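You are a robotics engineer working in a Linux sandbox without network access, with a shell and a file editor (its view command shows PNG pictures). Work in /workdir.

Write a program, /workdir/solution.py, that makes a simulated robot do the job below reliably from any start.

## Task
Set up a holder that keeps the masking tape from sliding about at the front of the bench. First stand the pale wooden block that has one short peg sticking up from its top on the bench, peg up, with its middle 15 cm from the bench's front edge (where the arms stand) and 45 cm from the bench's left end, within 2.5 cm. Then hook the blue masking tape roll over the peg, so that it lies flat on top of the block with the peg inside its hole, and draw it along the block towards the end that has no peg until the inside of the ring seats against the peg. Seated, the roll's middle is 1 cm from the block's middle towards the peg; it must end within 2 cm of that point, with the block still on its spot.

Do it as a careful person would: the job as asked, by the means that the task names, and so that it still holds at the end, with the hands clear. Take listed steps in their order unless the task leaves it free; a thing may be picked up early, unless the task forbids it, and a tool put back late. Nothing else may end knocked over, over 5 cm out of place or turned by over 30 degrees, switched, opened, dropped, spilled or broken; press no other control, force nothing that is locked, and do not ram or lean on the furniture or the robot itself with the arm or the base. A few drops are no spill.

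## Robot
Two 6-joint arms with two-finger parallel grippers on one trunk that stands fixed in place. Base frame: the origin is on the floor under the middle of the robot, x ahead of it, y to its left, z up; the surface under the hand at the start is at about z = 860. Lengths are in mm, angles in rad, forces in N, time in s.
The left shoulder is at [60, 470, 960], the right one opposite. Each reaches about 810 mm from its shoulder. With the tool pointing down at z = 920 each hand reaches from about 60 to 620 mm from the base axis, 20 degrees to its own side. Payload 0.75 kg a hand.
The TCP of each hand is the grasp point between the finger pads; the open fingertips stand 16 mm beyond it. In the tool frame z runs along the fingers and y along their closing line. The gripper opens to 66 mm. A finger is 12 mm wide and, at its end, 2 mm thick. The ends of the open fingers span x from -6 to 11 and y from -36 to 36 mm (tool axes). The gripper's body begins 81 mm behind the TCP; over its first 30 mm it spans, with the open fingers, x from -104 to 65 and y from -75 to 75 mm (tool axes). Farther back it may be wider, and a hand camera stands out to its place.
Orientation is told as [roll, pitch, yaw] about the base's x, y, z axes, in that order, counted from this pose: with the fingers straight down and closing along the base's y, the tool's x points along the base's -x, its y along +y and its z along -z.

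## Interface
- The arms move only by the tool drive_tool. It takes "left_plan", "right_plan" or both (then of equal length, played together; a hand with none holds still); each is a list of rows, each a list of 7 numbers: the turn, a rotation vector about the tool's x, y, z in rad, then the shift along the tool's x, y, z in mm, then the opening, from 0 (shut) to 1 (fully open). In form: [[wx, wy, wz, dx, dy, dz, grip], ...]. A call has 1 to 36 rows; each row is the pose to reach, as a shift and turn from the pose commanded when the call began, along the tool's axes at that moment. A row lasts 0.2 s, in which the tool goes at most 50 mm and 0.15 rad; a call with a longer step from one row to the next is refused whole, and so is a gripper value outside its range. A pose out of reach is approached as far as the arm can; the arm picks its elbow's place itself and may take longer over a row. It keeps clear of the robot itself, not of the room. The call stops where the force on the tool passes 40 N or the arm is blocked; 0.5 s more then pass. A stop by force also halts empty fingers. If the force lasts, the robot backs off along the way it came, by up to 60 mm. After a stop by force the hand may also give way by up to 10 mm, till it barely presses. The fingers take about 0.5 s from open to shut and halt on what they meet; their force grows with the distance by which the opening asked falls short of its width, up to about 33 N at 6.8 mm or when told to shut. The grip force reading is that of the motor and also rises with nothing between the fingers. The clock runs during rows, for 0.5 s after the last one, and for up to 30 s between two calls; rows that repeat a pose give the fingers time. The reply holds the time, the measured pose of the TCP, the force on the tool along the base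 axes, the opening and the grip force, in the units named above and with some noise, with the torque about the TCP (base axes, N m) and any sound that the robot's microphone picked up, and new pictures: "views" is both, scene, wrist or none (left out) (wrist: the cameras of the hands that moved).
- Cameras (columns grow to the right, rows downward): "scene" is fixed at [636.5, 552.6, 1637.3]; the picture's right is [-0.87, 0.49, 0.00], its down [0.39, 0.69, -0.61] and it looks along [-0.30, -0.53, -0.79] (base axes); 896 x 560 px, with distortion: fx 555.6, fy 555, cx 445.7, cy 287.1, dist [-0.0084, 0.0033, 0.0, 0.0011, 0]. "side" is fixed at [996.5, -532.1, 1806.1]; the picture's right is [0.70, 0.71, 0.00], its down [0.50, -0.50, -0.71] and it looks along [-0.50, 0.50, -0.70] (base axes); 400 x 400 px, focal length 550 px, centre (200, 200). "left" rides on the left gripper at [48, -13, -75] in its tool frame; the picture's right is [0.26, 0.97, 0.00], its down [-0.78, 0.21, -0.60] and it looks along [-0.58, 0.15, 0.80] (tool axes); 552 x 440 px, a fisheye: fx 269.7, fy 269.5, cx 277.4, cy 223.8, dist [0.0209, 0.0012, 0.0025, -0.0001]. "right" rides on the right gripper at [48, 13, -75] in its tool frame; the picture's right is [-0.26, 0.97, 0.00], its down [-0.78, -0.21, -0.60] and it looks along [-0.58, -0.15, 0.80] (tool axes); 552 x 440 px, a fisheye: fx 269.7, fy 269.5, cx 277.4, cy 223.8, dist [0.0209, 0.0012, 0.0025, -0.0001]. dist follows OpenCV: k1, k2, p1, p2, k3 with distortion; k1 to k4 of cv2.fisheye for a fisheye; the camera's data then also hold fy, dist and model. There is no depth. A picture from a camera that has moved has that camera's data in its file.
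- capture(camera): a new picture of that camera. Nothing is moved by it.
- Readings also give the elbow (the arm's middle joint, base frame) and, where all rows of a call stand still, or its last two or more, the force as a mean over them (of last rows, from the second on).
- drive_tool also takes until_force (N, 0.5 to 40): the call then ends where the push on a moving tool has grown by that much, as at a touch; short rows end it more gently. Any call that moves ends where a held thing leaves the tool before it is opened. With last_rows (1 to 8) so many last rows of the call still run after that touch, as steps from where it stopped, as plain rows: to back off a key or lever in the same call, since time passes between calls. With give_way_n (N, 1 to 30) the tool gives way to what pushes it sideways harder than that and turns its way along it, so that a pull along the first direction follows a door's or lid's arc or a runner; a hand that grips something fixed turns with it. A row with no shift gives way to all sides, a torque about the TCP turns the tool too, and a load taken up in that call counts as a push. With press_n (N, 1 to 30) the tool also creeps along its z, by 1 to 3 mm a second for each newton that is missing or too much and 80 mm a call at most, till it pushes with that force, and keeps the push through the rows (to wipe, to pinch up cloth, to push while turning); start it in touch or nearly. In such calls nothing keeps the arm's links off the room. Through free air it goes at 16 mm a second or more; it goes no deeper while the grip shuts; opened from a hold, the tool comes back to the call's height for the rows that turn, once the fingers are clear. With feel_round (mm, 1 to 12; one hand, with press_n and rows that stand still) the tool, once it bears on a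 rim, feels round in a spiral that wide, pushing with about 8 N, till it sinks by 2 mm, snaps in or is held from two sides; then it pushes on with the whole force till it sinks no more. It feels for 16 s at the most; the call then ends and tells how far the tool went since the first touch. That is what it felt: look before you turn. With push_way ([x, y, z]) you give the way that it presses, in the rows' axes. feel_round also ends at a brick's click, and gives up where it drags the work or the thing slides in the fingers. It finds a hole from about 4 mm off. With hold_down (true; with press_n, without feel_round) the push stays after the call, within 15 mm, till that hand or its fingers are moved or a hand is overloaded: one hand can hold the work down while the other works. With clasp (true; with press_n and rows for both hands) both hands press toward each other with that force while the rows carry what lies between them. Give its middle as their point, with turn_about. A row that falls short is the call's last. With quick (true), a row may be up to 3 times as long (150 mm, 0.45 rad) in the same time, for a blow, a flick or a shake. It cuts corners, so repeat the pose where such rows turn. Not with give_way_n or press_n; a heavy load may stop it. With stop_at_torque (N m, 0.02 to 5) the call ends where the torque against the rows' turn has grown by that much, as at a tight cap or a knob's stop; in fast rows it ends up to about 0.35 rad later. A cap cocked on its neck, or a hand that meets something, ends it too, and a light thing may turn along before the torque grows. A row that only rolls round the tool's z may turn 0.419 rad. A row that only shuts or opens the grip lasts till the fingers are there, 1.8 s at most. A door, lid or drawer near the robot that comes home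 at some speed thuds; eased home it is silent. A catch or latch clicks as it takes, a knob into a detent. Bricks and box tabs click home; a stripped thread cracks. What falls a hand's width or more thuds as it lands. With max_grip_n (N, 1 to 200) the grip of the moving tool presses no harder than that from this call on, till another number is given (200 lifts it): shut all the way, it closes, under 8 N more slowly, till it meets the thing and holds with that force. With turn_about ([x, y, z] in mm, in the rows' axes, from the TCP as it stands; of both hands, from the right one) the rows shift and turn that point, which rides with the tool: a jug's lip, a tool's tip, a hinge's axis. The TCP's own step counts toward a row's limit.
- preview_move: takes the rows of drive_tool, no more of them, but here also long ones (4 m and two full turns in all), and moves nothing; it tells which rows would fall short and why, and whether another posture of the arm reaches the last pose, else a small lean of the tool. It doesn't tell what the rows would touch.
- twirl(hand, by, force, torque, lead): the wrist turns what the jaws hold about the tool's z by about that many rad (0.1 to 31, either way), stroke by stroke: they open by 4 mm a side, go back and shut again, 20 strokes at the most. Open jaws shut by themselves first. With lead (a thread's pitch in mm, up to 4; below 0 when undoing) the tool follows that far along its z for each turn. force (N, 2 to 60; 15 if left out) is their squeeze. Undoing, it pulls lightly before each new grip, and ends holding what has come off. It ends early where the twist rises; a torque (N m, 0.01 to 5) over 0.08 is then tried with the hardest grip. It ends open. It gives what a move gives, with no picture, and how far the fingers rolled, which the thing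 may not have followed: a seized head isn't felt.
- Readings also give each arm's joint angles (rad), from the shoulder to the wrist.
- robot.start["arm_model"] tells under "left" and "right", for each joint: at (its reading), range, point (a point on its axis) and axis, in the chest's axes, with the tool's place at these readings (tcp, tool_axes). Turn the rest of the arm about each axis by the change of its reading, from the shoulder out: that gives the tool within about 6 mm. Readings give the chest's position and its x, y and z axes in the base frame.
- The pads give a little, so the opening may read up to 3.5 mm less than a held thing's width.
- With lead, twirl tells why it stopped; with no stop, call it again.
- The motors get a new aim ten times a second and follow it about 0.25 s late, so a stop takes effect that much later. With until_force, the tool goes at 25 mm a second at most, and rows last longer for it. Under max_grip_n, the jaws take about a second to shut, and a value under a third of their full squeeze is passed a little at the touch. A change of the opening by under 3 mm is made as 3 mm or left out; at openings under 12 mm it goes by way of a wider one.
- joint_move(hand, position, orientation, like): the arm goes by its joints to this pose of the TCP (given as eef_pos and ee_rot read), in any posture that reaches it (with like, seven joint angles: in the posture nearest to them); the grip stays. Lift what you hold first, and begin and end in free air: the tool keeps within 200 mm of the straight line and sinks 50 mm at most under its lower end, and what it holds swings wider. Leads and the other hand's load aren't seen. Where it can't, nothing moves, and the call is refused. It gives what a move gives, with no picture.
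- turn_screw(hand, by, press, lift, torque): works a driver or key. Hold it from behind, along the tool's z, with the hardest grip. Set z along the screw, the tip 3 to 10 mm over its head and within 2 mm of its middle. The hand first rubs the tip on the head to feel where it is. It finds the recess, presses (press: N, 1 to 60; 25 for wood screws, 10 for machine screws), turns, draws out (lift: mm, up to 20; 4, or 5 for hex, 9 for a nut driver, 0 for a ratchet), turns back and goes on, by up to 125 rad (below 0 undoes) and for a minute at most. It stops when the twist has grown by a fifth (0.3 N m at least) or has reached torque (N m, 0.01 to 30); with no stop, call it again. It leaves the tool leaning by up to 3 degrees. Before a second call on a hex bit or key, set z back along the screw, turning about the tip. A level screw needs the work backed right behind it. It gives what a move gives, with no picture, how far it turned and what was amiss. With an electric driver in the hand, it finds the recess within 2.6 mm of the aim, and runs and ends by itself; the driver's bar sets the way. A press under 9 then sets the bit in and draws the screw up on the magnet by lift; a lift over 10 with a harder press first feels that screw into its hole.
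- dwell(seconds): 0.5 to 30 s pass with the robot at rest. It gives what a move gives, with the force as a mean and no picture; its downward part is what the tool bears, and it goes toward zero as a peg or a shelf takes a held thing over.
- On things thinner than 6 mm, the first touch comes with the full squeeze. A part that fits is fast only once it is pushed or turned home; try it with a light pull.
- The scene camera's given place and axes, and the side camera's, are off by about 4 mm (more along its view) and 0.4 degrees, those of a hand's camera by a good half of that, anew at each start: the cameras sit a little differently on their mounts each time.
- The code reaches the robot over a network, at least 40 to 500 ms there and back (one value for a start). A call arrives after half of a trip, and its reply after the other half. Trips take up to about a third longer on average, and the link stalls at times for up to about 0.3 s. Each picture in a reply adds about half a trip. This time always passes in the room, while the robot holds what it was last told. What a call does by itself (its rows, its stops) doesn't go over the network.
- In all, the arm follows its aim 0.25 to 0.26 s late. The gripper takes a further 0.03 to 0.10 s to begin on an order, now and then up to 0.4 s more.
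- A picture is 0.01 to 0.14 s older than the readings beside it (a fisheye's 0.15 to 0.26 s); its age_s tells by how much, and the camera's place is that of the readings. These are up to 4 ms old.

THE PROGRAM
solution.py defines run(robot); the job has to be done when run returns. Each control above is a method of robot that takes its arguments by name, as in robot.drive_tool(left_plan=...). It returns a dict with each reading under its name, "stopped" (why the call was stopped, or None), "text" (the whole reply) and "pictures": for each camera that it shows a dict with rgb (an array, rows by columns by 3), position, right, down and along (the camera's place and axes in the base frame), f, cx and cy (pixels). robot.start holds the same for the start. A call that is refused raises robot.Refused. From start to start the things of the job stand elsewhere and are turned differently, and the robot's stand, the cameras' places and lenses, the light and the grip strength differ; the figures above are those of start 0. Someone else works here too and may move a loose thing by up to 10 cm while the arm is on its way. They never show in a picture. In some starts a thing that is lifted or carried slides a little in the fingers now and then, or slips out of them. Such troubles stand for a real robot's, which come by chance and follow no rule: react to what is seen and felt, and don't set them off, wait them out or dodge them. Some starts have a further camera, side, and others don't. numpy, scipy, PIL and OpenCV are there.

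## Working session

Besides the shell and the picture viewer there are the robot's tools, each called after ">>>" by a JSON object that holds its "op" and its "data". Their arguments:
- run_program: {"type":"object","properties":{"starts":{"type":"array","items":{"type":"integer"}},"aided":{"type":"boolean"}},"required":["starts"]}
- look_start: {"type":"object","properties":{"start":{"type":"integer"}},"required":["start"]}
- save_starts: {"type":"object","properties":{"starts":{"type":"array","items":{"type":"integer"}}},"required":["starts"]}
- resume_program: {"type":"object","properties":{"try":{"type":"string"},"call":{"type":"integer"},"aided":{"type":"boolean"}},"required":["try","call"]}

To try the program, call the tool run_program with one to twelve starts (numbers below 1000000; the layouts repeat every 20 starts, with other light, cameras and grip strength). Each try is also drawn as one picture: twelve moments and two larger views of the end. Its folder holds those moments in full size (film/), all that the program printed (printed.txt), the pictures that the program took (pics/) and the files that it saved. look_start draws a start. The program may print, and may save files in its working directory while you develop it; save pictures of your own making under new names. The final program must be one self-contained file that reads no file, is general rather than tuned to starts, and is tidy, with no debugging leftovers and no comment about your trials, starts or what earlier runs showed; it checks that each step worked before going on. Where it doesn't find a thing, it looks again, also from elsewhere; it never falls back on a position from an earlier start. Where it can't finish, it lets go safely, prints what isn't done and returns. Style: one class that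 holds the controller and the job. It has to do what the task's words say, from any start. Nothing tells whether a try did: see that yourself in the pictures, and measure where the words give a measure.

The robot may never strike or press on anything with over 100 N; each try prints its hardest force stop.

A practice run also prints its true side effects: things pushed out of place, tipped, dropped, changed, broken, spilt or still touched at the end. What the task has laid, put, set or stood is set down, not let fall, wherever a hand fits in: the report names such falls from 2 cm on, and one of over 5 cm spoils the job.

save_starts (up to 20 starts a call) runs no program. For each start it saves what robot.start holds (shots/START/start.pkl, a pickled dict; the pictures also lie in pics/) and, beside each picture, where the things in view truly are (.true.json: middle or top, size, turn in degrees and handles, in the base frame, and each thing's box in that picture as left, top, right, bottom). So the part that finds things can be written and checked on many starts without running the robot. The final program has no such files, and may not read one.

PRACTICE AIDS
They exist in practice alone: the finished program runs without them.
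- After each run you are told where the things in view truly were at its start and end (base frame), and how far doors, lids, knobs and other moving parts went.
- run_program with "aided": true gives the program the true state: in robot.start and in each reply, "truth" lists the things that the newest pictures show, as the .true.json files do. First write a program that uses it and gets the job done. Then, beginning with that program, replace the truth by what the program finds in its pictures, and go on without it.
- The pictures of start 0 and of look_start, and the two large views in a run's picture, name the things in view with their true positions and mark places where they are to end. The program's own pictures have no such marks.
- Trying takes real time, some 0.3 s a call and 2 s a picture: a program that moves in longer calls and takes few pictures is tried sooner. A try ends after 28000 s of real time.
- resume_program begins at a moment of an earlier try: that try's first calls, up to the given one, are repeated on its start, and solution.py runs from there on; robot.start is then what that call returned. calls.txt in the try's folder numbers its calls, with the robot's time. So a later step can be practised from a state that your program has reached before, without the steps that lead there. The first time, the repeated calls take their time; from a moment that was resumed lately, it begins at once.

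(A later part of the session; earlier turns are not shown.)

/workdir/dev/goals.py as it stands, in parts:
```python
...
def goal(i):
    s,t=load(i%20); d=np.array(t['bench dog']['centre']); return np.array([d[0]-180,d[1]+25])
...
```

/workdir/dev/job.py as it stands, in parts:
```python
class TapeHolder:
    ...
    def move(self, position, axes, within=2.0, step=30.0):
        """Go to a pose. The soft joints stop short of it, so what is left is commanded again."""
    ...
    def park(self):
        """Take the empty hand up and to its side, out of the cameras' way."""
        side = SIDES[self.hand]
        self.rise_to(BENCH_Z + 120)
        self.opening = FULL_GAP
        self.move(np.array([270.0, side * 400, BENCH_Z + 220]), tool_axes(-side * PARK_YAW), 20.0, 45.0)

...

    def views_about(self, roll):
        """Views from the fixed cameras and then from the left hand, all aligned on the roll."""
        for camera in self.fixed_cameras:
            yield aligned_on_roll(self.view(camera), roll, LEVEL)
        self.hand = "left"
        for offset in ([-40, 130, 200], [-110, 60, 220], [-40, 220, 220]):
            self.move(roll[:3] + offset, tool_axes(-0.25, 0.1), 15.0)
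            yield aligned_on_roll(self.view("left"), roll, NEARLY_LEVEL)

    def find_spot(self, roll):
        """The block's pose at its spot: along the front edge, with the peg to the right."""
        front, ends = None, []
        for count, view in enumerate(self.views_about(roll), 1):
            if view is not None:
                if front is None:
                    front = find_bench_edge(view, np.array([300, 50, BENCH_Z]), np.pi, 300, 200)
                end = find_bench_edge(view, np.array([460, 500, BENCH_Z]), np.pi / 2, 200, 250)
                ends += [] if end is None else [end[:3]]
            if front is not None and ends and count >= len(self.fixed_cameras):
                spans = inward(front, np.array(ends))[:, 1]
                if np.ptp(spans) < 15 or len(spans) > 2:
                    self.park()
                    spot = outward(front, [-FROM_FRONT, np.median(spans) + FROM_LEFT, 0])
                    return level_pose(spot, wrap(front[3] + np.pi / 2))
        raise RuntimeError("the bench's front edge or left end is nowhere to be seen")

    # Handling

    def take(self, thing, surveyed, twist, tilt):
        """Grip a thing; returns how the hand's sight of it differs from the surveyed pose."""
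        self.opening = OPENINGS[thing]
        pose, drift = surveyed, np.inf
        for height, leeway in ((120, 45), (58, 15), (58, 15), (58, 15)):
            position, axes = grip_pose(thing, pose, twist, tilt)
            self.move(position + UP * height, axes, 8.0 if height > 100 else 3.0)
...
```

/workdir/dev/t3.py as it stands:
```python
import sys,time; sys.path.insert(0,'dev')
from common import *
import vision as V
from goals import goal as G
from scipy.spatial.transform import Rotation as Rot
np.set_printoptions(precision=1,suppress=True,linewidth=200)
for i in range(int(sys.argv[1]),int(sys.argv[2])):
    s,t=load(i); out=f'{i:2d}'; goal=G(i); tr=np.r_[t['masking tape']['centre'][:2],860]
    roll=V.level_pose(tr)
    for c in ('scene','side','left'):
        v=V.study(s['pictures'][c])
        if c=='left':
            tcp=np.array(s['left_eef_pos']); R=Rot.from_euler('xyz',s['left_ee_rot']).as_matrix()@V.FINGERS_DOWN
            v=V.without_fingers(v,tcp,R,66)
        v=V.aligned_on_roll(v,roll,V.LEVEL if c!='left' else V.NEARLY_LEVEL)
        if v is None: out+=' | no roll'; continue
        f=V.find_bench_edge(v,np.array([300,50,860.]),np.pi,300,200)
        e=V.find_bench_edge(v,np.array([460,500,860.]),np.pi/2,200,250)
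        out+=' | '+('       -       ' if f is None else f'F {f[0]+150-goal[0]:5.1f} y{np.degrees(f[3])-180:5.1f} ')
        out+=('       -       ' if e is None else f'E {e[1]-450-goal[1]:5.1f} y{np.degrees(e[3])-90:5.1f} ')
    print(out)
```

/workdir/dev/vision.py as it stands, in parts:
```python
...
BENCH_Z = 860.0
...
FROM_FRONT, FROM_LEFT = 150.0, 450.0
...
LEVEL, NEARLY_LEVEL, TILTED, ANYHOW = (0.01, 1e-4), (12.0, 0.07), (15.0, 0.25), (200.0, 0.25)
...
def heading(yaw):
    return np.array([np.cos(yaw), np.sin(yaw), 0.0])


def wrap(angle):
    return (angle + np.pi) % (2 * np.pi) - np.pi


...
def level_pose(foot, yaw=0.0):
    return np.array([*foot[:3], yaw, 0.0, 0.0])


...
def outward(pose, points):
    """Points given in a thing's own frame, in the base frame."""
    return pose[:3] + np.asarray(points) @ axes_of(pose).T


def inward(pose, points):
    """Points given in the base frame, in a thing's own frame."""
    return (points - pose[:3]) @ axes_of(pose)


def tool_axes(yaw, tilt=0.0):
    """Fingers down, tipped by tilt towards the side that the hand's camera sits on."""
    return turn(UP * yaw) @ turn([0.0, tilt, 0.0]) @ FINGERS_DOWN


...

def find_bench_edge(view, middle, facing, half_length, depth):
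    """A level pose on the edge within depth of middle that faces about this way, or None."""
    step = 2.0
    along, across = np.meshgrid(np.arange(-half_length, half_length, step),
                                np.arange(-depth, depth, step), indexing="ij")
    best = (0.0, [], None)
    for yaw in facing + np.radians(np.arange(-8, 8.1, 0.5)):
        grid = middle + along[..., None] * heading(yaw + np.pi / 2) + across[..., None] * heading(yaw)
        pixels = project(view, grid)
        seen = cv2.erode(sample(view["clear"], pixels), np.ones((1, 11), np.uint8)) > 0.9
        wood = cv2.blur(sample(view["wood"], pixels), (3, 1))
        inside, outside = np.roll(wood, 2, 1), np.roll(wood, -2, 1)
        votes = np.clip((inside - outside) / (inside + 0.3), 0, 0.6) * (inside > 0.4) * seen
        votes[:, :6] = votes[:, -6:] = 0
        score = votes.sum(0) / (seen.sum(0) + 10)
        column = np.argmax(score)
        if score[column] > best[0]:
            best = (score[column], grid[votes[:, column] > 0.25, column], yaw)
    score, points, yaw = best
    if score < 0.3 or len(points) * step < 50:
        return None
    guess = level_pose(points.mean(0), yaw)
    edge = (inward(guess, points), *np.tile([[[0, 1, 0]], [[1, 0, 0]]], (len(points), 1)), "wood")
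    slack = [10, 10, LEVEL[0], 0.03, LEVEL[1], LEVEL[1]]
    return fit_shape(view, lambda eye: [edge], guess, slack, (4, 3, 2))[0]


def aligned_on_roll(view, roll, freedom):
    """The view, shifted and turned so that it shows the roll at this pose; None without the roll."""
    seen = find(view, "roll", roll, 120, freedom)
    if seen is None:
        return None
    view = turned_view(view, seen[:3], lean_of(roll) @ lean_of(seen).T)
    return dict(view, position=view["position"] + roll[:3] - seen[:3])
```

```bash
cd /workdir; python - <<'E'
s=open('dev/vision.py').read()
s=s.replace('''def find_bench_edge(view, middle, facing, half_length, depth):
    """A level pose on the edge within depth of middle that faces about this way, or None."""
''','''def find_bench_edge(view, middle, half_length, depth, facing, leeway):
    """A level pose on the edge within depth of middle that faces about this way, or None."""
''')
s=s.replace("for yaw in facing + np.radians(np.arange(-8, 8.1, 0.5)):","for yaw in facing + np.arange(-leeway, leeway + 0.001, 0.01):")
s=s.replace("        grid = middle + along[..., None] * heading(yaw + np.pi / 2) + across[..., None] * heading(yaw)\n",
"        grid = outward(level_pose([*middle, BENCH_Z], yaw), np.stack([across, along, 0 * along], -1))\n")
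s=s.replace("slack = [10, 10, LEVEL[0], 0.03, LEVEL[1], LEVEL[1]]","slack = [10, 10, LEVEL[0], leeway / 5 + LEVEL[1], LEVEL[1], LEVEL[1]]")
open('dev/vision.py','w').write(s)
s=open('dev/job.py').read()
a=s.index('    def views_about'); b=s.index('    # Handling')
s=s[:a]+'''    def views_about(self, roll):
        """Views aligned on the roll, each with the most that its yaw may be off: fixed ones first."""
        for camera in self.fixed_cameras:
            yield aligned_on_roll(self.view(camera), roll, LEVEL), 0.0
        self.hand = "left"
        for offset in ([-40, 130, 200], [-110, 60, 220], [-40, 220, 220]):
            self.move(roll[:3] + offset, tool_axes(-0.25, 0.1), 15.0)
            yield aligned_on_roll(self.view("left"), roll, NEARLY_LEVEL), 0.16

    def find_spot(self, roll):
        """The block's pose at its spot: along the front edge, with the peg to the right."""
        front, spans = None, []
        for count, (view, leeway) in enumerate(self.views_about(roll), 1):
            if view is not None and front is None:
                front = find_bench_edge(view, (300, 50), 300, 200, np.pi, 0.16)
            if view is not None and front is not None:
                end = find_bench_edge(view, (front[0] + 200, 500), 190, 300, front[3] - np.pi / 2, leeway)
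                spans += [] if end is None else [-inward(end, roll[:3])[0]]
            if count >= len(self.fixed_cameras) and spans and (np.ptp(spans) < 15 or len(spans) > 2):
                self.park()
                along = inward(front, roll[:3])[1] + FROM_LEFT - np.median(spans)
                return level_pose(outward(front, [-FROM_FRONT, along, 0]), wrap(front[3] + np.pi / 2))
        raise RuntimeError("the bench's front edge or left end is nowhere to be seen")

'''+s[b:]
open('dev/job.py','w').write(s)
s=open('dev/t3.py').read()
s=s.replace("f=V.find_bench_edge(v,np.array([300,50,860.]),np.pi,300,200)","f=V.find_bench_edge(v,(300,50),300,200,np.pi,.16); f0=f if c=='scene' else f0")
s=s.replace("e=V.find_bench_edge(v,np.array([460,500,860.]),np.pi/2,200,250)","e=V.find_bench_edge(v,(f0[0]+200,500),190,300,f0[3]-np.pi/2,.16 if c=='left' else 0)")
s=s.replace("{e[1]-450-goal[1]:5.1f}","{tr[1]-V.inward(e,tr)[0]-450-goal[1]:5.1f}")
open('dev/t3.py','w').write(s)
E
export OMP_NUM_THREADS=1; time (python dev/t3.py 0 30 > /tmp/x1 & python dev/t3.py 30 60 > /tmp/x2; wait); cat /tmp/x1 /tmp/x2 | cut -c1-110
cat dev/vision.py dev/job.py dev/shim.py > solution.py; python -c "import solution"
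```

```text
 0 | F   1.9 y  0.2        -        | F  -1.5 y -0.6 E  -3.2 y  0.2  | F  -6.9 y -1.5 E  -0.4 y -2.6 
 1 | F  -1.7 y -0.4 E   0.7 y -0.4  | F  -1.5 y -0.1        -        | F  -3.7 y -1.8 E -13.0 y -0.3 
 2 | F   3.0 y  0.6 E  -4.0 y  0.6  | F  -0.9 y -0.1        -        | no roll
 3 | F  -0.6 y -0.1 E  -2.3 y -0.1  | F  -0.6 y -0.2 E  -2.8 y -0.1  | F   2.0 y  0.8 E  -4.3 y -0.6 
 4 | F  -0.3 y -0.0 E  -1.3 y -0.0  | F  -1.7 y -0.3 E  -2.9 y -0.0  | F  -3.8 y -0.8 E  -1.7 y -2.1 
 5 | F   0.4 y  0.3 E  -0.6 y  0.3  | F  -0.7 y -0.0        -        | F  -3.4 y -0.6        -       
 6 | F  -1.9 y  0.4 E   4.4 y  0.4  | F  -2.7 y -0.3 E  -0.1 y  0.4  | F  14.5 y  2.9 E  -0.9 y  3.3 
 7 | F   0.9 y  0.3 E  -0.8 y  0.3  | F  -0.1 y  0.0 E  -2.3 y  0.3  | F  -0.1 y -0.0 E  -5.0 y -1.0 
 8 | F   0.8 y  0.1        -        | F  -0.4 y -0.1 E  -2.0 y  0.1  | F   4.3 y  3.6        -       
 9 | F  -3.0 y -0.4 E  -1.4 y -0.4  | F  -0.0 y -0.0 E  -1.9 y -0.4  | F -17.3 y -5.1 E  -2.2 y -6.3 
10 | F   1.9 y  0.2 E  -3.4 y  0.2  | F  -0.7 y  0.0        -        | F -14.6 y -4.2 E  -1.1 y -4.8 
11 | F  -1.0 y -0.2 E  -2.9 y -0.2  | F   0.2 y  0.2 E  -3.3 y -0.2  | F   1.8 y  1.1 E  -5.5 y -0.7 
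12 | F  -2.5 y -1.4 E  -1.6 y -1.4  | F   0.3 y -0.0 E   0.5 y -1.4  | F   0.9 y  0.6        -       
13 | F  -0.1 y  0.1 E  -1.0 y  0.1  | F   0.8 y  0.2 E  -2.1 y  0.1  | F   5.9 y  2.0 E  -1.1 y  0.7 
14 | F   1.8 y  0.1 E  -2.0 y  0.1  | F  -2.4 y -0.1        -        | no roll
15 | F   0.1 y  0.0 E  -5.0 y  0.0  | F   0.4 y  0.2        -        | F  -0.9 y  0.3 E  -6.6 y -0.3 
16 | F   1.7 y  0.3        -        | F  -1.2 y -0.2 E  -1.6 y  0.3  | F  -9.9 y -2.0        -       
17 | F   1.8 y  0.1 E  -2.6 y  0.1  | F   0.7 y  0.1        -        | F -16.9 y -4.6        -       
18 | F   0.5 y -0.1 E  -2.4 y -0.1  | F   0.0 y  0.2        -        | F  -0.6 y -0.4 E  -4.1 y -0.6 
19 | F   1.9 y  0.5        -        | F   0.3 y  0.1 E  -1.4 y  0.5  | F   4.7 y  0.5 E  -9.0 y -0.7 
20 | F   3.6 y  0.4 E  -2.2 y  0.4  | F  -0.8 y -0.1        -        | F  -7.7 y -1.7 E  -2.4 y -2.5 
21 | F   1.6 y  0.2        -        | F  -0.4 y  0.1 E   0.9 y  0.2  | F  -4.7 y -1.5 E  -5.5 y -2.0 
22 | F  -0.6 y  0.0 E  -0.5 y  0.0  | F   0.6 y  0.1 E  -2.8 y  0.0  | F   3.1 y  1.3 E  -5.3 y  0.2 
23 | F  -0.8 y -0.2 E  -3.0 y -0.2  | F  -1.4 y -0.1 E  -1.2 y -0.2  | F   0.8 y  0.9 E  -4.5 y  0.6 
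24 | F   0.0 y  0.1        -        | F   0.2 y  0.3 E  -1.0 y  0.1  | F  -3.6 y -0.7 E  -3.3 y -1.5 
25 | F   2.4 y  0.6        -        | F  -0.7 y -0.2        -        | F  -2.3 y -0.1        -       
26 | F   2.5 y -0.5        -        | F  -0.8 y  0.0 E  -2.3 y -0.5  | F  17.1 y  3.2 E  -5.2 y  2.6 
27 | F  -0.2 y -0.4 E  -6.1 y -0.4  | F   0.2 y  0.2        -        | F  -1.5 y -0.5 E  -3.3 y -1.7 
28 | F  -0.1 y  0.0 E  -2.6 y  0.0  | F  -0.5 y  0.0        -        | F   4.8 y  3.6        -       
29 | F   0.7 y  0.1 E  -2.4 y  0.1  | F  -0.7 y -0.2 E  -2.4 y  0.1  | F  -8.6 y -5.5 E  -3.4 y -6.2 
30 | F   0.5 y  0.4 E  -1.8 y  0.4  | F  -0.2 y  0.3        -        | F -13.5 y -4.6 E   2.6 y -4.2 
31 | F  -1.5 y -0.4        -        | F  -0.1 y  0.4 E   1.6 y -0.4  | F   1.6 y  1.4 E  -5.0 y  0.5 
32 | F  -0.6 y  0.1 E  -0.7 y  0.1  | F  -2.6 y -1.2 E  -3.1 y  0.1  | F   1.1 y  0.8 E   0.8 y -0.6 
33 | F  -0.5 y  0.1        -        | F  -1.8 y -0.0 E   0.0 y  0.1  | F   4.9 y  1.7 E  -1.5 y  1.5 
34 | F  -2.0 y -0.3 E  -1.9 y -0.3  | F  -1.2 y -0.2 E  -2.2 y -0.3  | F  -3.9 y -0.6 E  -2.1 y -1.5 
35 | F  -2.4 y -0.1        -        | F  -0.4 y  0.1 E  -1.5 y -0.1  | F  -1.7 y  0.7 E   0.5 y -0.7 
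36 | F   0.4 y -0.1 E  -3.3 y -0.1  | F  -0.7 y -0.0        -        | F  -9.8 y -1.8        -       
37 | F  -2.6 y -0.4 E  -1.7 y -0.4  | F  -0.7 y  0.1 E  -2.3 y -0.4  | F -28.0 y -4.4        -       
38 | F   1.2 y  0.2 E  -3.6 y  0.2  | F   1.0 y  0.1 E  -3.7 y  0.2  | F  -2.4 y -0.3 E  -3.0 y -2.4 
39 | F  -0.3 y -0.0 E  -1.7 y -0.0  | F   0.6 y -0.1        -        | F   1.7 y  0.6 E  -5.3 y -0.1 
40 | F  -0.2 y -0.1        -        | F   0.1 y  0.3 E   0.3 y -0.1  | F  -3.9 y -0.9 E   1.8 y -0.6 
41 | F   1.2 y  0.2 E  -0.7 y  0.2  | F  -2.5 y -0.2        -        | F  -5.3 y -1.8 E  -8.1 y -1.6 
42 | F  -0.5 y  0.1        -        | F  -1.0 y -0.0 E   1.8 y  0.1  | F   3.6 y  1.4 E  -1.9 y  0.2 
43 | F   1.2 y  0.4 E  -0.4 y  0.4  | F  -2.3 y -0.3        -        | F   1.5 y  0.5 E  -4.9 y -0.2 
44 | F   1.2 y  0.7 E   0.9 y  0.7  | F   0.2 y  0.2 E  -0.8 y  0.7  | F  -4.8 y -0.7 E  -8.2 y -3.5 
45 | F  -0.8 y -0.3        -        | F  -0.6 y -0.0 E  -1.9 y -0.3  | F  -2.9 y -0.4        -       
46 | F  -2.0 y  0.3        -        | F  -0.1 y  0.1 E  -1.1 y  0.3  | F   9.2 y  2.8 E   1.0 y  2.2 
47 | F   0.3 y -0.0 E  -1.6 y -0.0  | F  -3.3 y -0.8 E  -1.4 y -0.0  | F  -1.7 y -0.3 E  -3.9 y -1.6 
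48 | F   0.4 y  0.5 E  -0.5 y  0.5  | F  -0.3 y -0.1 E  -2.1 y  0.5  | F   6.2 y  4.2        -       
49 | F  -0.5 y -0.2 E  -3.0 y -0.2  | F   0.7 y -0.1 E  -3.0 y -0.2  | F -17.4 y -5.0 E   0.9 y -5.2 
50 | F   2.0 y  0.5 E  -2.4 y  0.5  | F  -0.2 y -0.1        -        | F -15.5 y -4.6 E  -1.3 y -6.5 
51 | F   1.0 y  0.5        -        | F  -0.4 y  0.1 E  -2.0 y  0.5  | F   1.7 y  1.4 E  -4.3 y  0.6 
52 | F   1.3 y -0.1 E  -4.9 y -0.1  | F   0.4 y -0.0 E  -1.0 y -0.1  | F   0.0 y  0.4        -       
53 | F  -4.3 y -0.3 E  -1.1 y -0.3  | F   0.5 y  0.2 E  -1.3 y -0.3  | F   7.8 y  2.0 E  -1.1 y  1.8 
54 | F   1.5 y  0.0 E  -1.8 y  0.0  | F  -1.0 y -0.1        -        | no roll
55 | F  -2.4 y -0.7        -        | F  -0.2 y  0.2 E  -1.2 y -0.7  | F   0.5 y  0.9 E  -0.8 y -0.4 
56 | F  -0.4 y -0.3 E  -4.4 y -0.3  | F  -0.5 y  0.1        -        | F -11.8 y -2.1        -       
57 | F   1.7 y  0.2 E   5.0 y  0.2  | F  -1.8 y -0.1 E  -1.7 y  0.2  | F -17.8 y -5.0        -       
58 | F  -2.1 y -0.2 E  -1.0 y -0.2  | F  -1.2 y -0.2        -        | F  -0.9 y -0.6 E  -6.6 y -1.0 
59 | F  -0.8 y -0.5 E  -2.4 y -0.5  | F  -1.1 y -0.2 E  -2.2 y -0.5  | F   0.2 y  0.7 E  -3.3 y -0.1 
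real	0m43.241s
user	1m17.023s
sys	0m0.710s
```

>>> {"op": "run_program", "data": {"starts": [25,8,47], "aided": true}}

```text
start 25: the program ran to its end; ended at 709 s after 628 calls; force stops 9, the hardest at 47 N; side effects: none; picture: runs/007_start25/film.png
truly, at the start (base frame, mm): dowelled rail middle [389.0, -258.0, 880.0], turned -90.0 degrees; front of the bench top [450.0, -550.0, 860.0], turned -90.0 degrees; masking tape middle [403.0, 226.0, 872.0], turned -117.0 degrees; dowel peg middle [389.0, -298.0, 900.0], slid to 0.0 (shut 0.0, open 18.0); bench dog middle [650.0, -25.0, 886.0], turned -90.0 degrees
truly, at the end (base frame, mm): dowelled rail middle [446.0, 133.0, 880.0], turned -107.0 degrees; front of the bench top [450.0, -550.0, 860.0], turned -90.0 degrees; masking tape middle [390.0, 226.0, 892.0], turned -102.0 degrees; dowel peg middle [435.0, 95.0, 900.0], slid to 0.0 (shut 0.0, open 18.0)
truly, parts that move: dowel peg slides from 0 (shut) to 18 (open) mm: 0 at the start, 0 to 0 on the way, 0 at the end; top drawer unit drawer slides from 0 (shut) to 445 (open) mm: 0 at the start, 0 to 0 on the way, 0 at the end; second drawer unit drawer slides from 0 (shut) to 445 (open) mm: 0 at the start, 0 to 0 on the way, 0 at the end
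 t0 tape [437, 218, 897] y-104.0 t29
      roll vis 0.55 match 0.19 [437.1 212.  867.4] [-150.6   -0.2   -8.7]
Looking again, as the roll is not where it should be in the fingers.
> recover #554 left
> carry #554 left [385.26 218.2  950.54  -2.62  -0.13  -0.35]
  # 557 left rail [445, 134, 880] y-106.0 t0 tape [440, 211, 968] y-102.0 t6
      roll vis 0.46 match 1.00 [437.9 204.5 955.3] [-150.5    0.1   -5.7]
> set_down #559 left [385.26 218.2  878.54  -2.62  -0.13  -0.35]
< set_down #570 None tcp [358.5 257.1 882.9] gap 15.6
  # 575 scene rail [445, 134, 880] y-106.0 t0 tape [388, 227, 892] y-102.0 t22
      roll vis 1.00 match 1.00 [392.3 229.3 874.4] [ -0.   -8.7 -19.3]
> move_roll_aside #575 right [392.3  229.25 874.4   -0.    -0.15  -0.34]
> take #575 left roll [392.3  229.25 874.4   -2.62  -0.15  -0.34] 0.0 0.26
  # 578 left rail [445, 134, 880] y-106.0 t0 tape [388, 227, 892] y-102.0 t22
      roll vis 0.58 match 1.00 [388.  220.  878.7] [-150.1   -9.   -19.2]
  # 580 left rail [445, 134, 880] y-106.0 t0 tape [388, 227, 892] y-102.0 t22
      roll vis 0.61 match 1.00 [387.1 217.1 878. ] [-150.2   -9.5  -19.6]
  # 587 left rail [446, 134, 880] y-106.0 t0 tape [390, 230, 890] y-99.0 t20
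      roll vis 0.44 match 1.00 [387.6 218.3 877.3] [-150.5   -8.9  -16.5]
< take #587 [ -5.18 -12.11   3.64  -0.     0.     0.  ] tcp [358.9 261.4 884.3] gap 17.2
> carry #587 left [437.79 202.48 935.64  -2.62   0.     0.  ]
  # 590 left rail [446, 134, 880] y-106.0 t0 tape [389, 230, 948] y-99.0 t19
      roll vis 0.45 match 1.00 [388.3 218.4 935.9] [-150.4   -9.2  -16.4]
  # 593 left rail [446, 134, 880] y-106.0 t0 tape [440, 209, 950] y-98.0 t1
      roll vis 0.46 match 1.00 [437.  201.9 936.7] [-150.6    0.1    0.8]
> set_down #593 left [437.79 202.48 863.64  -2.62   0.     0.  ]
< set_down #606 None tcp [412.3 245.2 877.6] gap 23.9
  # 607 left rail [446, 134, 880] y-106.0 t0 tape [436, 218, 897] y-102.0 t29
      roll vis 0.55 match 0.27 [435.1 213.1 867.9] [-150.8    1.9   -5.1]
Looking again, as the roll is not where it should be in the fingers.
> recover #607 left
> carry #607 left [387.12 217.14 950.04  -2.62  -0.17  -0.34]
  # 610 left rail [446, 134, 880] y-106.0 t0 tape [438, 212, 968] y-101.0 t6
      roll vis 0.47 match 1.00 [436.4 206.1 955.1] [-150.4    1.4   -6.5]
> set_down #613 left [387.12 217.14 878.04  -2.62  -0.17  -0.34]
< set_down #624 None tcp [361.9 257.5 882.4] gap 15.8
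Not done: the roll is not seated against the peg.
calls 628 time 709.1

start 8: the program ran to its end; ended at 502 s after 416 calls; force stops 0; side effects: none; picture: runs/007_start8/film.png
truly, at the start (base frame, mm): dowelled rail middle [401.0, -224.0, 880.0], turned -90.0 degrees; front of the bench top [450.0, -550.0, 860.0], turned -90.0 degrees; masking tape middle [473.0, 152.0, 872.0], turned 85.0 degrees; dowel peg middle [401.0, -264.0, 900.0], slid to 0.0 (shut 0.0, open 18.0); bench dog middle [650.0, -25.0, 886.0], turned -90.0 degrees; pine lid panel middle [705.0, -253.0, 868.0], turned -90.0 degrees
truly, at the end (base frame, mm): dowelled rail middle [473.0, 1.0, 880.0], turned -90.0 degrees; front of the bench top [450.0, -550.0, 860.0], turned -90.0 degrees; masking tape middle [477.0, 156.0, 872.0], turned 97.0 degrees
truly, parts that move: dowel peg slides from 0 (shut) to 18 (open) mm: 0 at the start, 0 to 0 on the way, 0 at the end; top drawer unit drawer slides from 0 (shut) to 445 (open) mm: 0 at the start, 0 to 0 on the way, 0 at the end; second drawer unit drawer slides from 0 (shut) to 445 (open) mm: 0 at the start, 0 to 0 on the way, 0 at the end
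316 scene rail [473, 1, 880] y-90.0 t0 tape [477, 156, 872] y97.0 t0
      block vis 1.00 match 1.00 [480.    6.7 860. ] [-90.3  -0.    0. ]
> hook_roll #316 right [483.89 162.08 860.    -0.     0.     0.  ]
> take #316 left roll [483.89 162.08 860.    -2.62   0.     0.  ] 0.0 0.52
Looking again, as the left hand did not get to [ 460.  203. 1003.].
> recover #324 left
  # 335 scene rail [473, 1, 880] y-90.0 t0 tape [477, 156, 872] y97.0 t0
      roll vis 0.91 match 1.00 [483.6 162.  859.1] [ 0.  -0.7  0.7]
  # 336 scene rail [473, 1, 880] y-90.0 t0 tape [477, 156, 872] y97.0 t0
      block vis 1.00 match 0.99 [480.    6.7 860. ] [-90.3  -0.    0. ]
> hook_roll #336 right [483.88 162.07 860.     0.     0.     0.  ]
> take #336 left roll [483.88 162.07 860.    -2.62   0.     0.  ] 0.0 0.52
Looking again, as the left hand did not get to [ 460.  203. 1003.].
> recover #344 left
  # 356 scene rail [473, 1, 880] y-90.0 t0 tape [477, 156, 872] y97.0 t0
      roll vis 0.91 match 1.00 [483.7 162.  859.3] [-0.  -0.6  0.7]
  # 357 scene rail [473, 1, 880] y-90.0 t0 tape [477, 156, 872] y97.0 t0
      block vis 1.00 match 1.00 [480.    6.6 860. ] [-90.3  -0.    0. ]
> hook_roll #357 right [483.88 162.1  860.    -0.     0.     0.  ]
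> take #357 left roll [483.88 162.1  860.    -2.62   0.     0.  ] 0.0 0.52
Looking again, as the left hand did not get to [ 460.  203. 1003.].
> recover #365 left
  # 377 scene rail [473, 1, 880] y-90.0 t0 tape [477, 156, 872] y97.0 t0
      roll vis 0.91 match 1.00 [483.7 162.  859.4] [ 0.  -0.6  0.7]
  # 378 scene rail [473, 1, 880] y-90.0 t0 tape [477, 156, 872] y97.0 t0
      block vis 1.00 match 0.99 [480.    6.6 860. ] [-90.3  -0.    0. ]
> hook_roll #378 right [483.9 162.1 860.    0.    0.    0. ]
> take #378 left roll [483.9  162.1  860.    -2.62   0.     0.  ] 0.0 0.52
Looking again, as the left hand did not get to [ 460.  203. 1003.].
> recover #386 left
  # 398 scene rail [473, 1, 880] y-90.0 t0 tape [477, 156, 872] y97.0 t0
      roll vis 0.91 match 1.00 [483.7 162.  859.3] [ 0.  -0.6  0.8]
  # 399 scene rail [473, 1, 880] y-90.0 t0 tape [477, 156, 872] y97.0 t0
      block vis 1.00 match 0.99 [480.    6.6 860. ] [-90.3  -0.    0. ]
> hook_roll #399 right [483.87 162.1  860.     0.     0.     0.  ]
> take #399 left roll [483.87 162.1  860.    -2.62   0.     0.  ] 0.0 0.52
Looking again, as the left hand did not get to [ 460.  203. 1003.].
> recover #407 left
Not done: the roll is not seated against the peg.
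calls 416 time 501.6

start 47: the program ran to its end; ended at 273 s after 241 calls; force stops 0; side effects: none; picture: runs/007_start47/film.png
truly, at the start (base frame, mm): dowelled rail middle [362.0, -86.0, 880.0], turned -90.0 degrees; front of the bench top [450.0, -500.0, 860.0], turned -90.0 degrees; masking tape middle [412.0, 290.0, 872.0], turned 70.0 degrees; dowel peg middle [362.0, -126.0, 900.0], slid to 0.0 (shut 0.0, open 18.0); pine lid panel middle [604.0, -175.0, 868.0], turned -90.0 degrees; bench dog middle [650.0, 25.0, 886.0], turned -90.0 degrees
truly, at the end (base frame, mm): dowelled rail middle [466.0, 56.0, 880.0], turned -91.0 degrees; front of the bench top [450.0, -500.0, 860.0], turned -90.0 degrees; masking tape middle [470.0, 49.0, 912.0], turned 20.0 degrees; sanding block middle [574.0, -515.0, 875.0], turned -19.0 degrees; walnut panel middle [599.0, -365.0, 868.0], turned -90.0 degrees; oil dish middle [559.0, -620.0, 875.0], turned -82.0 degrees
truly, parts that move: dowel peg slides from 0 (shut) to 18 (open) mm: 0 at the start, 0 to 0 on the way, 0 at the end; top drawer unit drawer slides from 0 (shut) to 445 (open) mm: 0 at the start, 0 to 0 on the way, 0 at the end
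.77 match 0.95 [441.4 267.  858.7] [-150.1    0.6    0.3]
  # 195 left rail [466, 56, 880] y-91.0 t0 tape [441, 264, 872] y49.0 t0
      roll vis 0.46 match 1.00 [440.6 268.3 859.7] [-150.3    0.7    0. ]
< take #195 [-3.2   4.66 -0.79 -0.    0.    0.  ] tcp [417.6 306.5 881.3] gap 17.3
> carry #195 left [467.76  31.23 931.21  -3.15   0.     0.  ]
  # 198 left rail [466, 56, 880] y-91.0 t0 tape [443, 265, 945] y51.0 t0
      roll vis 0.48 match 1.00 [442.5 268.5 931.9] [-150.2    1.    -0.2]
  # 201 left rail [466, 56, 880] y-91.0 t0 tape [468, 25, 944] y21.0 t1
      roll vis 0.49 match 1.00 [467.8  30.5 931.4] [179.5   0.1  -0.5]
      block vis 0.51 match 0.72 [467.2  62.2 859. ] [-90.4  -0.   -0.9]
> set_down #201 left [466.37  32.21 899.01  -3.15  -0.    -0.02]
< set_down #207 None tcp [465.7  78.3 921.3] gap 17.0
  # 208 left rail [466, 56, 880] y-91.0 t0 tape [467, 29, 913] y21.0 t0
      roll vis 0.48 match 1.00 [467.3  34.  899.6] [179.8   0.7   0.2]
      block vis 0.40 match 0.85 [466.2  62.3 860.7] [-90.6  -1.    0.2]
> draw_roll #209 left [466.17  62.25 860.73  -1.58  -0.02   0.  ] [467.35  33.98 899.62   3.14   0.01   0.  ]
  # 210 left rail [466, 56, 880] y-91.0 t0 tape [467, 29, 912] y21.0 t0
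      roll vis 0.51 match 1.00 [467.   34.5 899.4] [179.6   1.1  -0. ]
      block vis 0.36 match 0.87 [466.3  62.  860.6] [-90.8  -0.1  -0.5]
  # 213 left rail [466, 56, 880] y-91.0 t0 tape [468, 32, 912] y22.0 t0
      roll vis 0.54 match 1.00 [467.6  38.1 900. ] [179.4   1.1  -0. ]
      block vis 0.33 match 0.87 [465.9  62.4 861.5] [-91.    1.    0.3]
  # 222 left rail [466, 56, 880] y-91.0 t0 tape [469, 42, 912] y21.0 t0
      roll vis 0.53 match 1.00 [468.3  48.5 899.1] [179.3   1.3   0.1]
      block vis 0.30 match 0.91 [465.5  63.4 860.6] [-90.8   1.8   0.9]
  # 231 left rail [466, 56, 880] y-91.0 t0 tape [470, 49, 912] y20.0 t0
      roll vis 0.55 match 1.00 [469.3  54.6 899.1] [179.1   1.1  -0. ]
      block vis 0.29 match 0.95 [465.9  63.2 860.5] [-90.9   1.9   0.7]
  # 239 left rail [466, 56, 880] y-91.0 t0 tape [470, 49, 912] y20.0 t0
      roll vis 0.77 match 1.00 [469.3  55.6 899.7] [179.1   0.7   0.2]
      block vis 0.34 match 0.97 [466.   64.4 861.6] [-91.1   2.    0.4]
> holder_is_on_spot #240 left
  # 241 scene rail [466, 56, 880] y-91.0 t0 tape [470, 49, 912] y20.0 t0
      roll vis 1.00 match 0.99 [474.7  49.4 900. ] [-179.9   -0.     0. ]
Done: the block is on its spot and the roll is seated against the peg.
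calls 241 time 272.7
```

```bash
cd /workdir; head -150 runs/007_start25/printed.txt
```

```text
  # 3 scene rail [389, -258, 880] y-90.0 t0 tape [403, 226, 872] y-117.0 t0
      roll vis 1.00 match 1.00 [402.9 230.2 854. ] [0.  0.1 1.2]
> find_spot #3 right [405.1  230.63 860.     0.     0.     0.  ]
  # 4 scene rail [389, -258, 880] y-90.0 t0 tape [403, 226, 872] y-117.0 t0
      roll vis 1.00 match 1.00 [405.5 230.6 860. ] [-4.2  0.   0. ]
      edge vis 1.00 match 1.00 [324.6  51.2 860. ] [180.6  -0.    0. ]
  # 5 side rail [389, -258, 880] y-90.0 t0 tape [403, 226, 872] y-117.0 t0
      roll vis 1.00 match 1.00 [400.9 219.8 860. ] [-6.5 -0.   0. ]
  # 7 left rail [389, -258, 880] y-90.0 t0 tape [403, 226, 872] y-117.0 t0
      roll vis 0.27 match 0.97 [411.5 219.8 858.1] [ 0.   0.  -2.9]
      edge vis 1.00 match 1.00 [530.4 452.7 860. ] [89.3  0.   0. ]
< find_spot #8 [475.07   4.9  860.    -1.56   0.     0.  ] tcp [ 277.2  396.  1076.7] gap 66.0
  # 9 scene rail [389, -258, 880] y-90.0 t0 tape [403, 226, 872] y-117.0 t0
      block vis 1.00 match 1.00 [ 396.1 -249.5  860. ] [-89.7   0.    0. ]
> move_block #9 left [405.1  230.63 860.     0.     0.     0.  ]
> take #9 right block [ 396.13 -249.5   860.     -1.57    0.      0.  ] 0.0 0.52
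  # 12 right rail [389, -258, 880] y-90.0 t0 tape [403, 226, 872] y-117.0 t0
      block vis 1.00 match 1.00 [ 381.1 -246.4  867.9] [-95.5   3.7   2.6]
  # 14 right rail [389, -258, 880] y-90.0 t0 tape [403, 226, 872] y-117.0 t0
      block vis 1.00 match 0.99 [ 389.9 -258.5  866.6] [-96.6   0.2   0.5]
  # 16 right rail [389, -258, 880] y-90.0 t0 tape [403, 226, 872] y-117.0 t0
      block vis 1.00 match 0.96 [ 392.2 -259.5  869.4] [-96.4  -0.    0.2]
  # 23 right rail [385, -258, 880] y-89.0 t0 tape [403, 226, 872] y-117.0 t0
      block vis 0.82 match 0.56 [ 386.  -260.6  865.1] [-98.7   5.4   2.9]
< take #23 [-3.59 -9.98  9.39 -0.12  0.    0.  ] tcp [ 391.9 -258.8  899.5] gap 49.4
> carry #23 right [471.48  -5.07 904.39  -1.68   0.     0.  ]
  # 26 right rail [387, -260, 915] y-90.0 t0 tape [403, 226, 872] y-117.0 t0
      block vis 0.73 match 0.34 [ 378.5 -260.4  899.8] [-100.     9.7   11.8]
  # 30 right rail [465, 0, 916] y-91.0 t2 tape [403, 226, 872] y-117.0 t0
      block vis 0.64 match 0.20 [453.   -5.2 906.4] [-114.3   -2.4   -4.2]
> set_down #30 right [471.48  -5.07 869.39  -1.68   0.     0.  ]
< set_down #39 None tcp [472.9  -3.1 898.4] gap 49.4
  # 40 right rail [467, 1, 881] y-91.0 t2 tape [403, 226, 872] y-117.0 t0
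      block vis 0.58 match 0.19 [457.4   3.3 867.1] [-117.9   -2.2   -1.8]
  # 46 scene rail [467, 1, 880] y-91.0 t0 tape [403, 226, 872] y-117.0 t0
      roll vis 1.00 match 1.00 [403.  230.2 854.3] [0.  0.  1.3]
  # 47 scene rail [467, 1, 880] y-91.0 t0 tape [403, 226, 872] y-117.0 t0
      block vis 1.00 match 1.00 [471.1   7.1 860. ] [-90.6   0.    0. ]
> hook_roll #47 right [405.1  230.61 860.     0.     0.     0.  ]
> take #47 left roll [405.1  230.61 860.    -2.62   0.     0.  ] 0.0 0.52
  # 49 left rail [467, 1, 880] y-91.0 t0 tape [403, 226, 872] y-117.0 t0
      roll vis 0.68 match 1.00 [402.6 217.9 860.5] [-150.    -1.9   -1.1]
  # 52 left rail [467, 1, 880] y-91.0 t0 tape [403, 226, 872] y-117.0 t0
      roll vis 0.71 match 1.00 [398.3 220.3 857.9] [-149.8    0.5    0.2]
  # 59 left rail [467, 1, 880] y-91.0 t0 tape [404, 229, 873] y-114.0 t0
      roll vis 0.48 match 1.00 [398.9 220.7 858.4] [-150.     0.8    0.7]
< take #59 [ -6.57 -11.02  -1.61   0.     0.     0.  ] tcp [374.5 260.  880.2] gap 18.1
> carry #59 left [464.32 -33.92 930.39  -3.15   0.     0.  ]
  # 62 left rail [467, 1, 880] y-91.0 t0 tape [404, 229, 944] y-114.0 t1
      roll vis 0.48 match 1.00 [400.  221.3 930.5] [-149.8   -0.2   -0.1]
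  # 65 left rail [467, 1, 880] y-91.0 t0 tape [470, -30, 945] y-145.0 t1
      roll vis 0.49 match 0.98 [465.1 -36.2 931. ] [179.3  -0.7   0. ]
      block vis 0.51 match 0.27 [466.7  -3.3 857.9] [-87.9  -0.9   1.5]
Looking again, as the block is not under the roll.
> recover #65 left
> carry #65 left [398.53 219.58 930.39  -2.61   0.     0.  ]
  # 66 left rail [467, 1, 880] y-91.0 t0 tape [470, -30, 945] y-145.0 t1
      roll vis 0.48 match 0.98 [465.1 -36.2 931. ] [179.2  -0.6  -0. ]
> set_down #68 left [398.53 219.58 858.39  -2.61   0.     0.  ]
< set_down #79 None tcp [372.5 261.2 881.9] gap 22.1
  # 84 scene rail [442, 188, 880] y-108.0 t0 tape [387, 236, 894] y-110.0 t24
      roll vis 1.00 match 1.00 [391.4 238.1 876.6] [  0.   -7.  -22.9]
> move_roll_aside #84 right [391.39 238.06 876.62   0.    -0.12  -0.4 ]
> take #84 left roll [391.39 238.06 876.62  -2.62  -0.12  -0.4 ] 0.0 0.26
  # 87 left rail [442, 188, 880] y-108.0 t0 tape [387, 236, 894] y-110.0 t24
      roll vis 0.53 match 1.00 [387.5 228.6 882. ] [-150.    -7.1  -23.2]
  # 89 left rail [442, 188, 880] y-108.0 t0 tape [387, 236, 894] y-110.0 t24
      roll vis 0.58 match 1.00 [385.8 226.  879.5] [-150.1   -7.5  -23.2]
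  # 96 left rail [442, 188, 880] y-108.0 t0 tape [386, 239, 894] y-109.0 t24
      roll vis 0.45 match 1.00 [384.6 227.5 880.9] [-150.3   -8.2  -21.8]
< take #96 [ -5.54 -12.03   2.85  -0.     0.     0.  ] tcp [356.9 269.4 884.2] gap 16.2
> carry #96 left [437.41 204.8  934.85  -2.62   0.     0.  ]
  # 99 left rail [442, 188, 880] y-108.0 t0 tape [386, 239, 947] y-108.0 t24
      roll vis 0.44 match 1.00 [386.2 227.8 934.8] [-150.1   -7.9  -22.4]
  # 102 left rail [442, 188, 880] y-108.0 t0 tape [440, 211, 949] y-109.0 t1
      roll vis 0.47 match 0.99 [437.  204.4 936. ] [-150.4   -0.2    0.7]
> set_down #102 left [437.41 204.8  862.85  -2.62   0.     0.  ]
  # 109 STOPPED stopped in row 1 (left hand): the force on the tool passed its limit at 40 N (the readings are from after the stop); the commanded pose is now the measured one
Looking again, as the left hand was stopped (stopped in row 1 (left hand): the force on the tool passed its limit at 40 N (the readings are from after the stop); the commanded pose is now the measured one).
> recover #109 left
> carry #109 left [385.85 226.03 951.47  -2.62  -0.13  -0.4 ]
  # 112 left rail [445, 187, 880] y-107.0 t0 tape [445, 210, 974] y-105.0 t12
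      roll vis 0.45 match 1.00 [444.  201.9 961.3] [-151.2   -2.7  -11.3]
> set_down #114 left [385.85 226.03 879.47  -2.62  -0.13  -0.4 ]
< set_down #124 None tcp [359.  263.7 881.5] gap 15.8
  # 129 scene rail [445, 187, 880] y-107.0 t0 tape [388, 236, 894] y-104.0 t24
      roll vis 1.00 match 1.00 [392.6 238.2 876.4] [ -0.   -6.7 -22.5]
> move_roll_aside #129 right [392.58 238.24 876.36  -0.    -0.12  -0.39]
> take #129 left roll [392.58 238.24 876.36  -2.62  -0.12  -0.39] 0.0 0.26
  # 132 left rail [445, 187, 880] y-107.0 t0 tape [388, 236, 894] y-104.0 t24
      roll vis 0.58 match 1.00 [388.3 229.1 880.3] [-150.    -6.7  -22.7]
  # 134 left rail [445, 187, 880] y-107.0 t0 tape [388, 236, 894] y-104.0 t24
      roll vis 0.58 match 1.00 [387.2 226.2 879. ] [-150.1   -7.2  -22.4]
  # 141 left rail [445, 187, 880] y-107.0 t0 tape [387, 238, 894] y-103.0 t24
      roll vis 0.45 match 1.00 [385.9 226.  880.6] [-150.3   -7.8  -21.7]
< take #141 [ -5.4  -12.05   2.66  -0.     0.     0.  ] tcp [356.9 268.  885.9] gap 15.5
> carry #141 left [437.55 204.78 934.66  -2.62   0.     0.  ]
  # 144 left rail [445, 187, 880] y-107.0 t0 tape [386, 237, 947] y-103.0 t23
      roll vis 0.45 match 1.00 [386.1 226.1 934.5] [-150.2   -7.2  -21.9]
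  # 147 left rail [445, 187, 880] y-107.0 t0 tape [440, 210, 950] y-103.0 t2
      roll vis 0.48 match 0.99 [436.9 203.3 936.7] [-150.4   -0.4    0.8]
> set_down #147 left [437.55 204.78 862.66  -2.62   0.     0.  ]
  # 152 STOPPED stopped in row 2 (left hand): the force on the tool passed its limit at 40 N (the readings are from after the stop); the commanded pose is now the measured one
Looking again, as the left hand was stopped (stopped in row 2 (left hand): the force on the tool passed its limit at 40 N (the readings are from after the stop); the commanded pose is now the measured one).
> recover #152 left
> carry #152 left [387.18 226.19 951.02  -2.62  -0.13  -0.39]
  # 155 left rail [446, 187, 880] y-108.0 t0 tape [443, 209, 968] y-103.0 t6
      roll vis 0.45 match 1.00 [441.2 201.7 954.7] [-150.1   -1.1   -6.4]
> set_down #157 left [387.18 226.19 879.02  -2.62  -0.13  -0.39]
< set_down #167 None tcp [361.  266.  883.6] gap 15.4
  # 172 scene rail [446, 187, 880] y-108.0 t0 tape [389, 236, 894] y-103.0 t24
      roll vis 1.00 match 1.00 [394.3 238.7 876.4] [  0.   -6.5 -22.5]
> move_roll_aside #172 right [394.31 238.73 876.43   0.    -0.11  -0.39]
> take #172 left roll [394.31 238.73 876.43  -2.62  -0.11  -0.39] 0.0 0.26
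  # 175 left rail [446, 187, 880] y-108.0 t0 tape [389, 236, 894] y-103.0 t24
      roll vis 0.54 match 1.00 [389.9 229.9 880.9] [-150.    -6.9  -22.7]
  # 177 left rail [446, 187, 880] y-108.0 t0 tape [389, 236, 894] y-103.0 t24
      roll vis 0.61 match 1.00 [388.7 226.7 881. ] [-150.2   -7.4  -22.6]
  # 184 left rail [446, 187, 880] y-108.0 t0 tape [389, 238, 894] y-101.0 t24
      roll vis 0.45 match 1.00 [388.1 226.1 880.5] [-150.3   -7.9  -21.7]
< take #184 [ -5.6  -12.02   4.52  -0.     0.     0.  ] tcp [359.2 268.7 886.7] gap 16.2
> carry #184 left [437.35 204.81 936.52  -2.62   0.     0.  ]
  # 187 left rail [446, 187, 880] y-108.0 t0 tape [389, 239, 947] y-101.0 t24
      roll vis 0.45 match 1.00 [388.3 227.5 935.5] [-150.1   -7.8  -22.1]
  # 190 left rail [446, 187, 880] y-108.0 t0 tape [441, 210, 951] y-101.0 t1
      roll vis 0.47 match 1.00 [437.6 204.  937.9] [-150.4   -0.1    0.4]
> set_down #190 left [437.35 204.81 864.52  -2.62   0.     0.  ]
  # 196 STOPPED stopped in row 1 (left hand): the force on the tool passed its limit at 40 N (the readings are from after the stop); the commanded pose is now the measured one
Looking again, as the left hand was stopped (stopped in row 1 (left hand): the force on the tool passed its limit at 40 N (the readings are from after the stop); the commanded pose is now the measured one).
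> recover #196 left
> carry #196 left [388.71 226.72 952.95  -2.62  -0.13  -0.39]
  # 199 left rail [447, 186, 880] y-108.0 t0 tape [444, 209, 970] y-102.0 t5
      roll vis 0.47 match 1.00 [441.9 202.2 957.4] [-150.3   -0.5   -5.3]
> set_down #203 left [388.71 226.72 880.95  -2.62  -0.13  -0.39]
< set_down #214 None tcp [361.7 266.7 884.1] gap 15.5
  # 219 scene rail [448, 186, 880] y-108.0 t0 tape [391, 237, 894] y-101.0 t24
      roll vis 1.00 match 1.00 [396.3 239.3 877. ] [  0.   -7.  -22.5]
> move_roll_aside #219 right [396.32 239.26 877.01   0.    -0.12  -0.39]
> take #219 left roll [396.32 239.26 877.01  -2.62  -0.12  -0.39] 0.0 0.26
  # 222 left rail [448, 186, 880] y-108.0 t0 tape [391, 237, 894] y-101.0 t24
      roll vis 0.54 match 1.00 [392.1 230.  880.7] [-150.1   -7.2  -22.7]
  # 224 left rail [448, 186, 880] y-108.0 t0 tape [391, 237, 894] y-101.0 t24
      roll vis 0.58 match 1.00 [390.3 226.7 878.7] [-150.1   -7.6  -22.3]
  # 231 left rail [448, 186, 880] y-108.0 t0 tape [391, 239, 894] y-100.0 t24
      roll vis 0.43 match 1.00 [389.4 227.2 880.2] [-150.6   -8.   -21.3]
< take #231 [ -6.   -12.54   1.7   -0.     0.     0.  ] tcp [362.  270.  885.2] gap 17.5
> carry #231 left [436.95 204.29 933.7   -2.62   0.     0.  ]
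  # 234 left rail [448, 186, 880] y-108.0 t0 tape [391, 240, 947] y-98.0 t24
      roll vis 0.44 match 1.00 [390.9 228.8 934.7] [-150.6   -8.5  -22.4]
  # 237 left rail [448, 186, 880] y-108.0 t0 tape [441, 211, 948] y-97.0 t1
```

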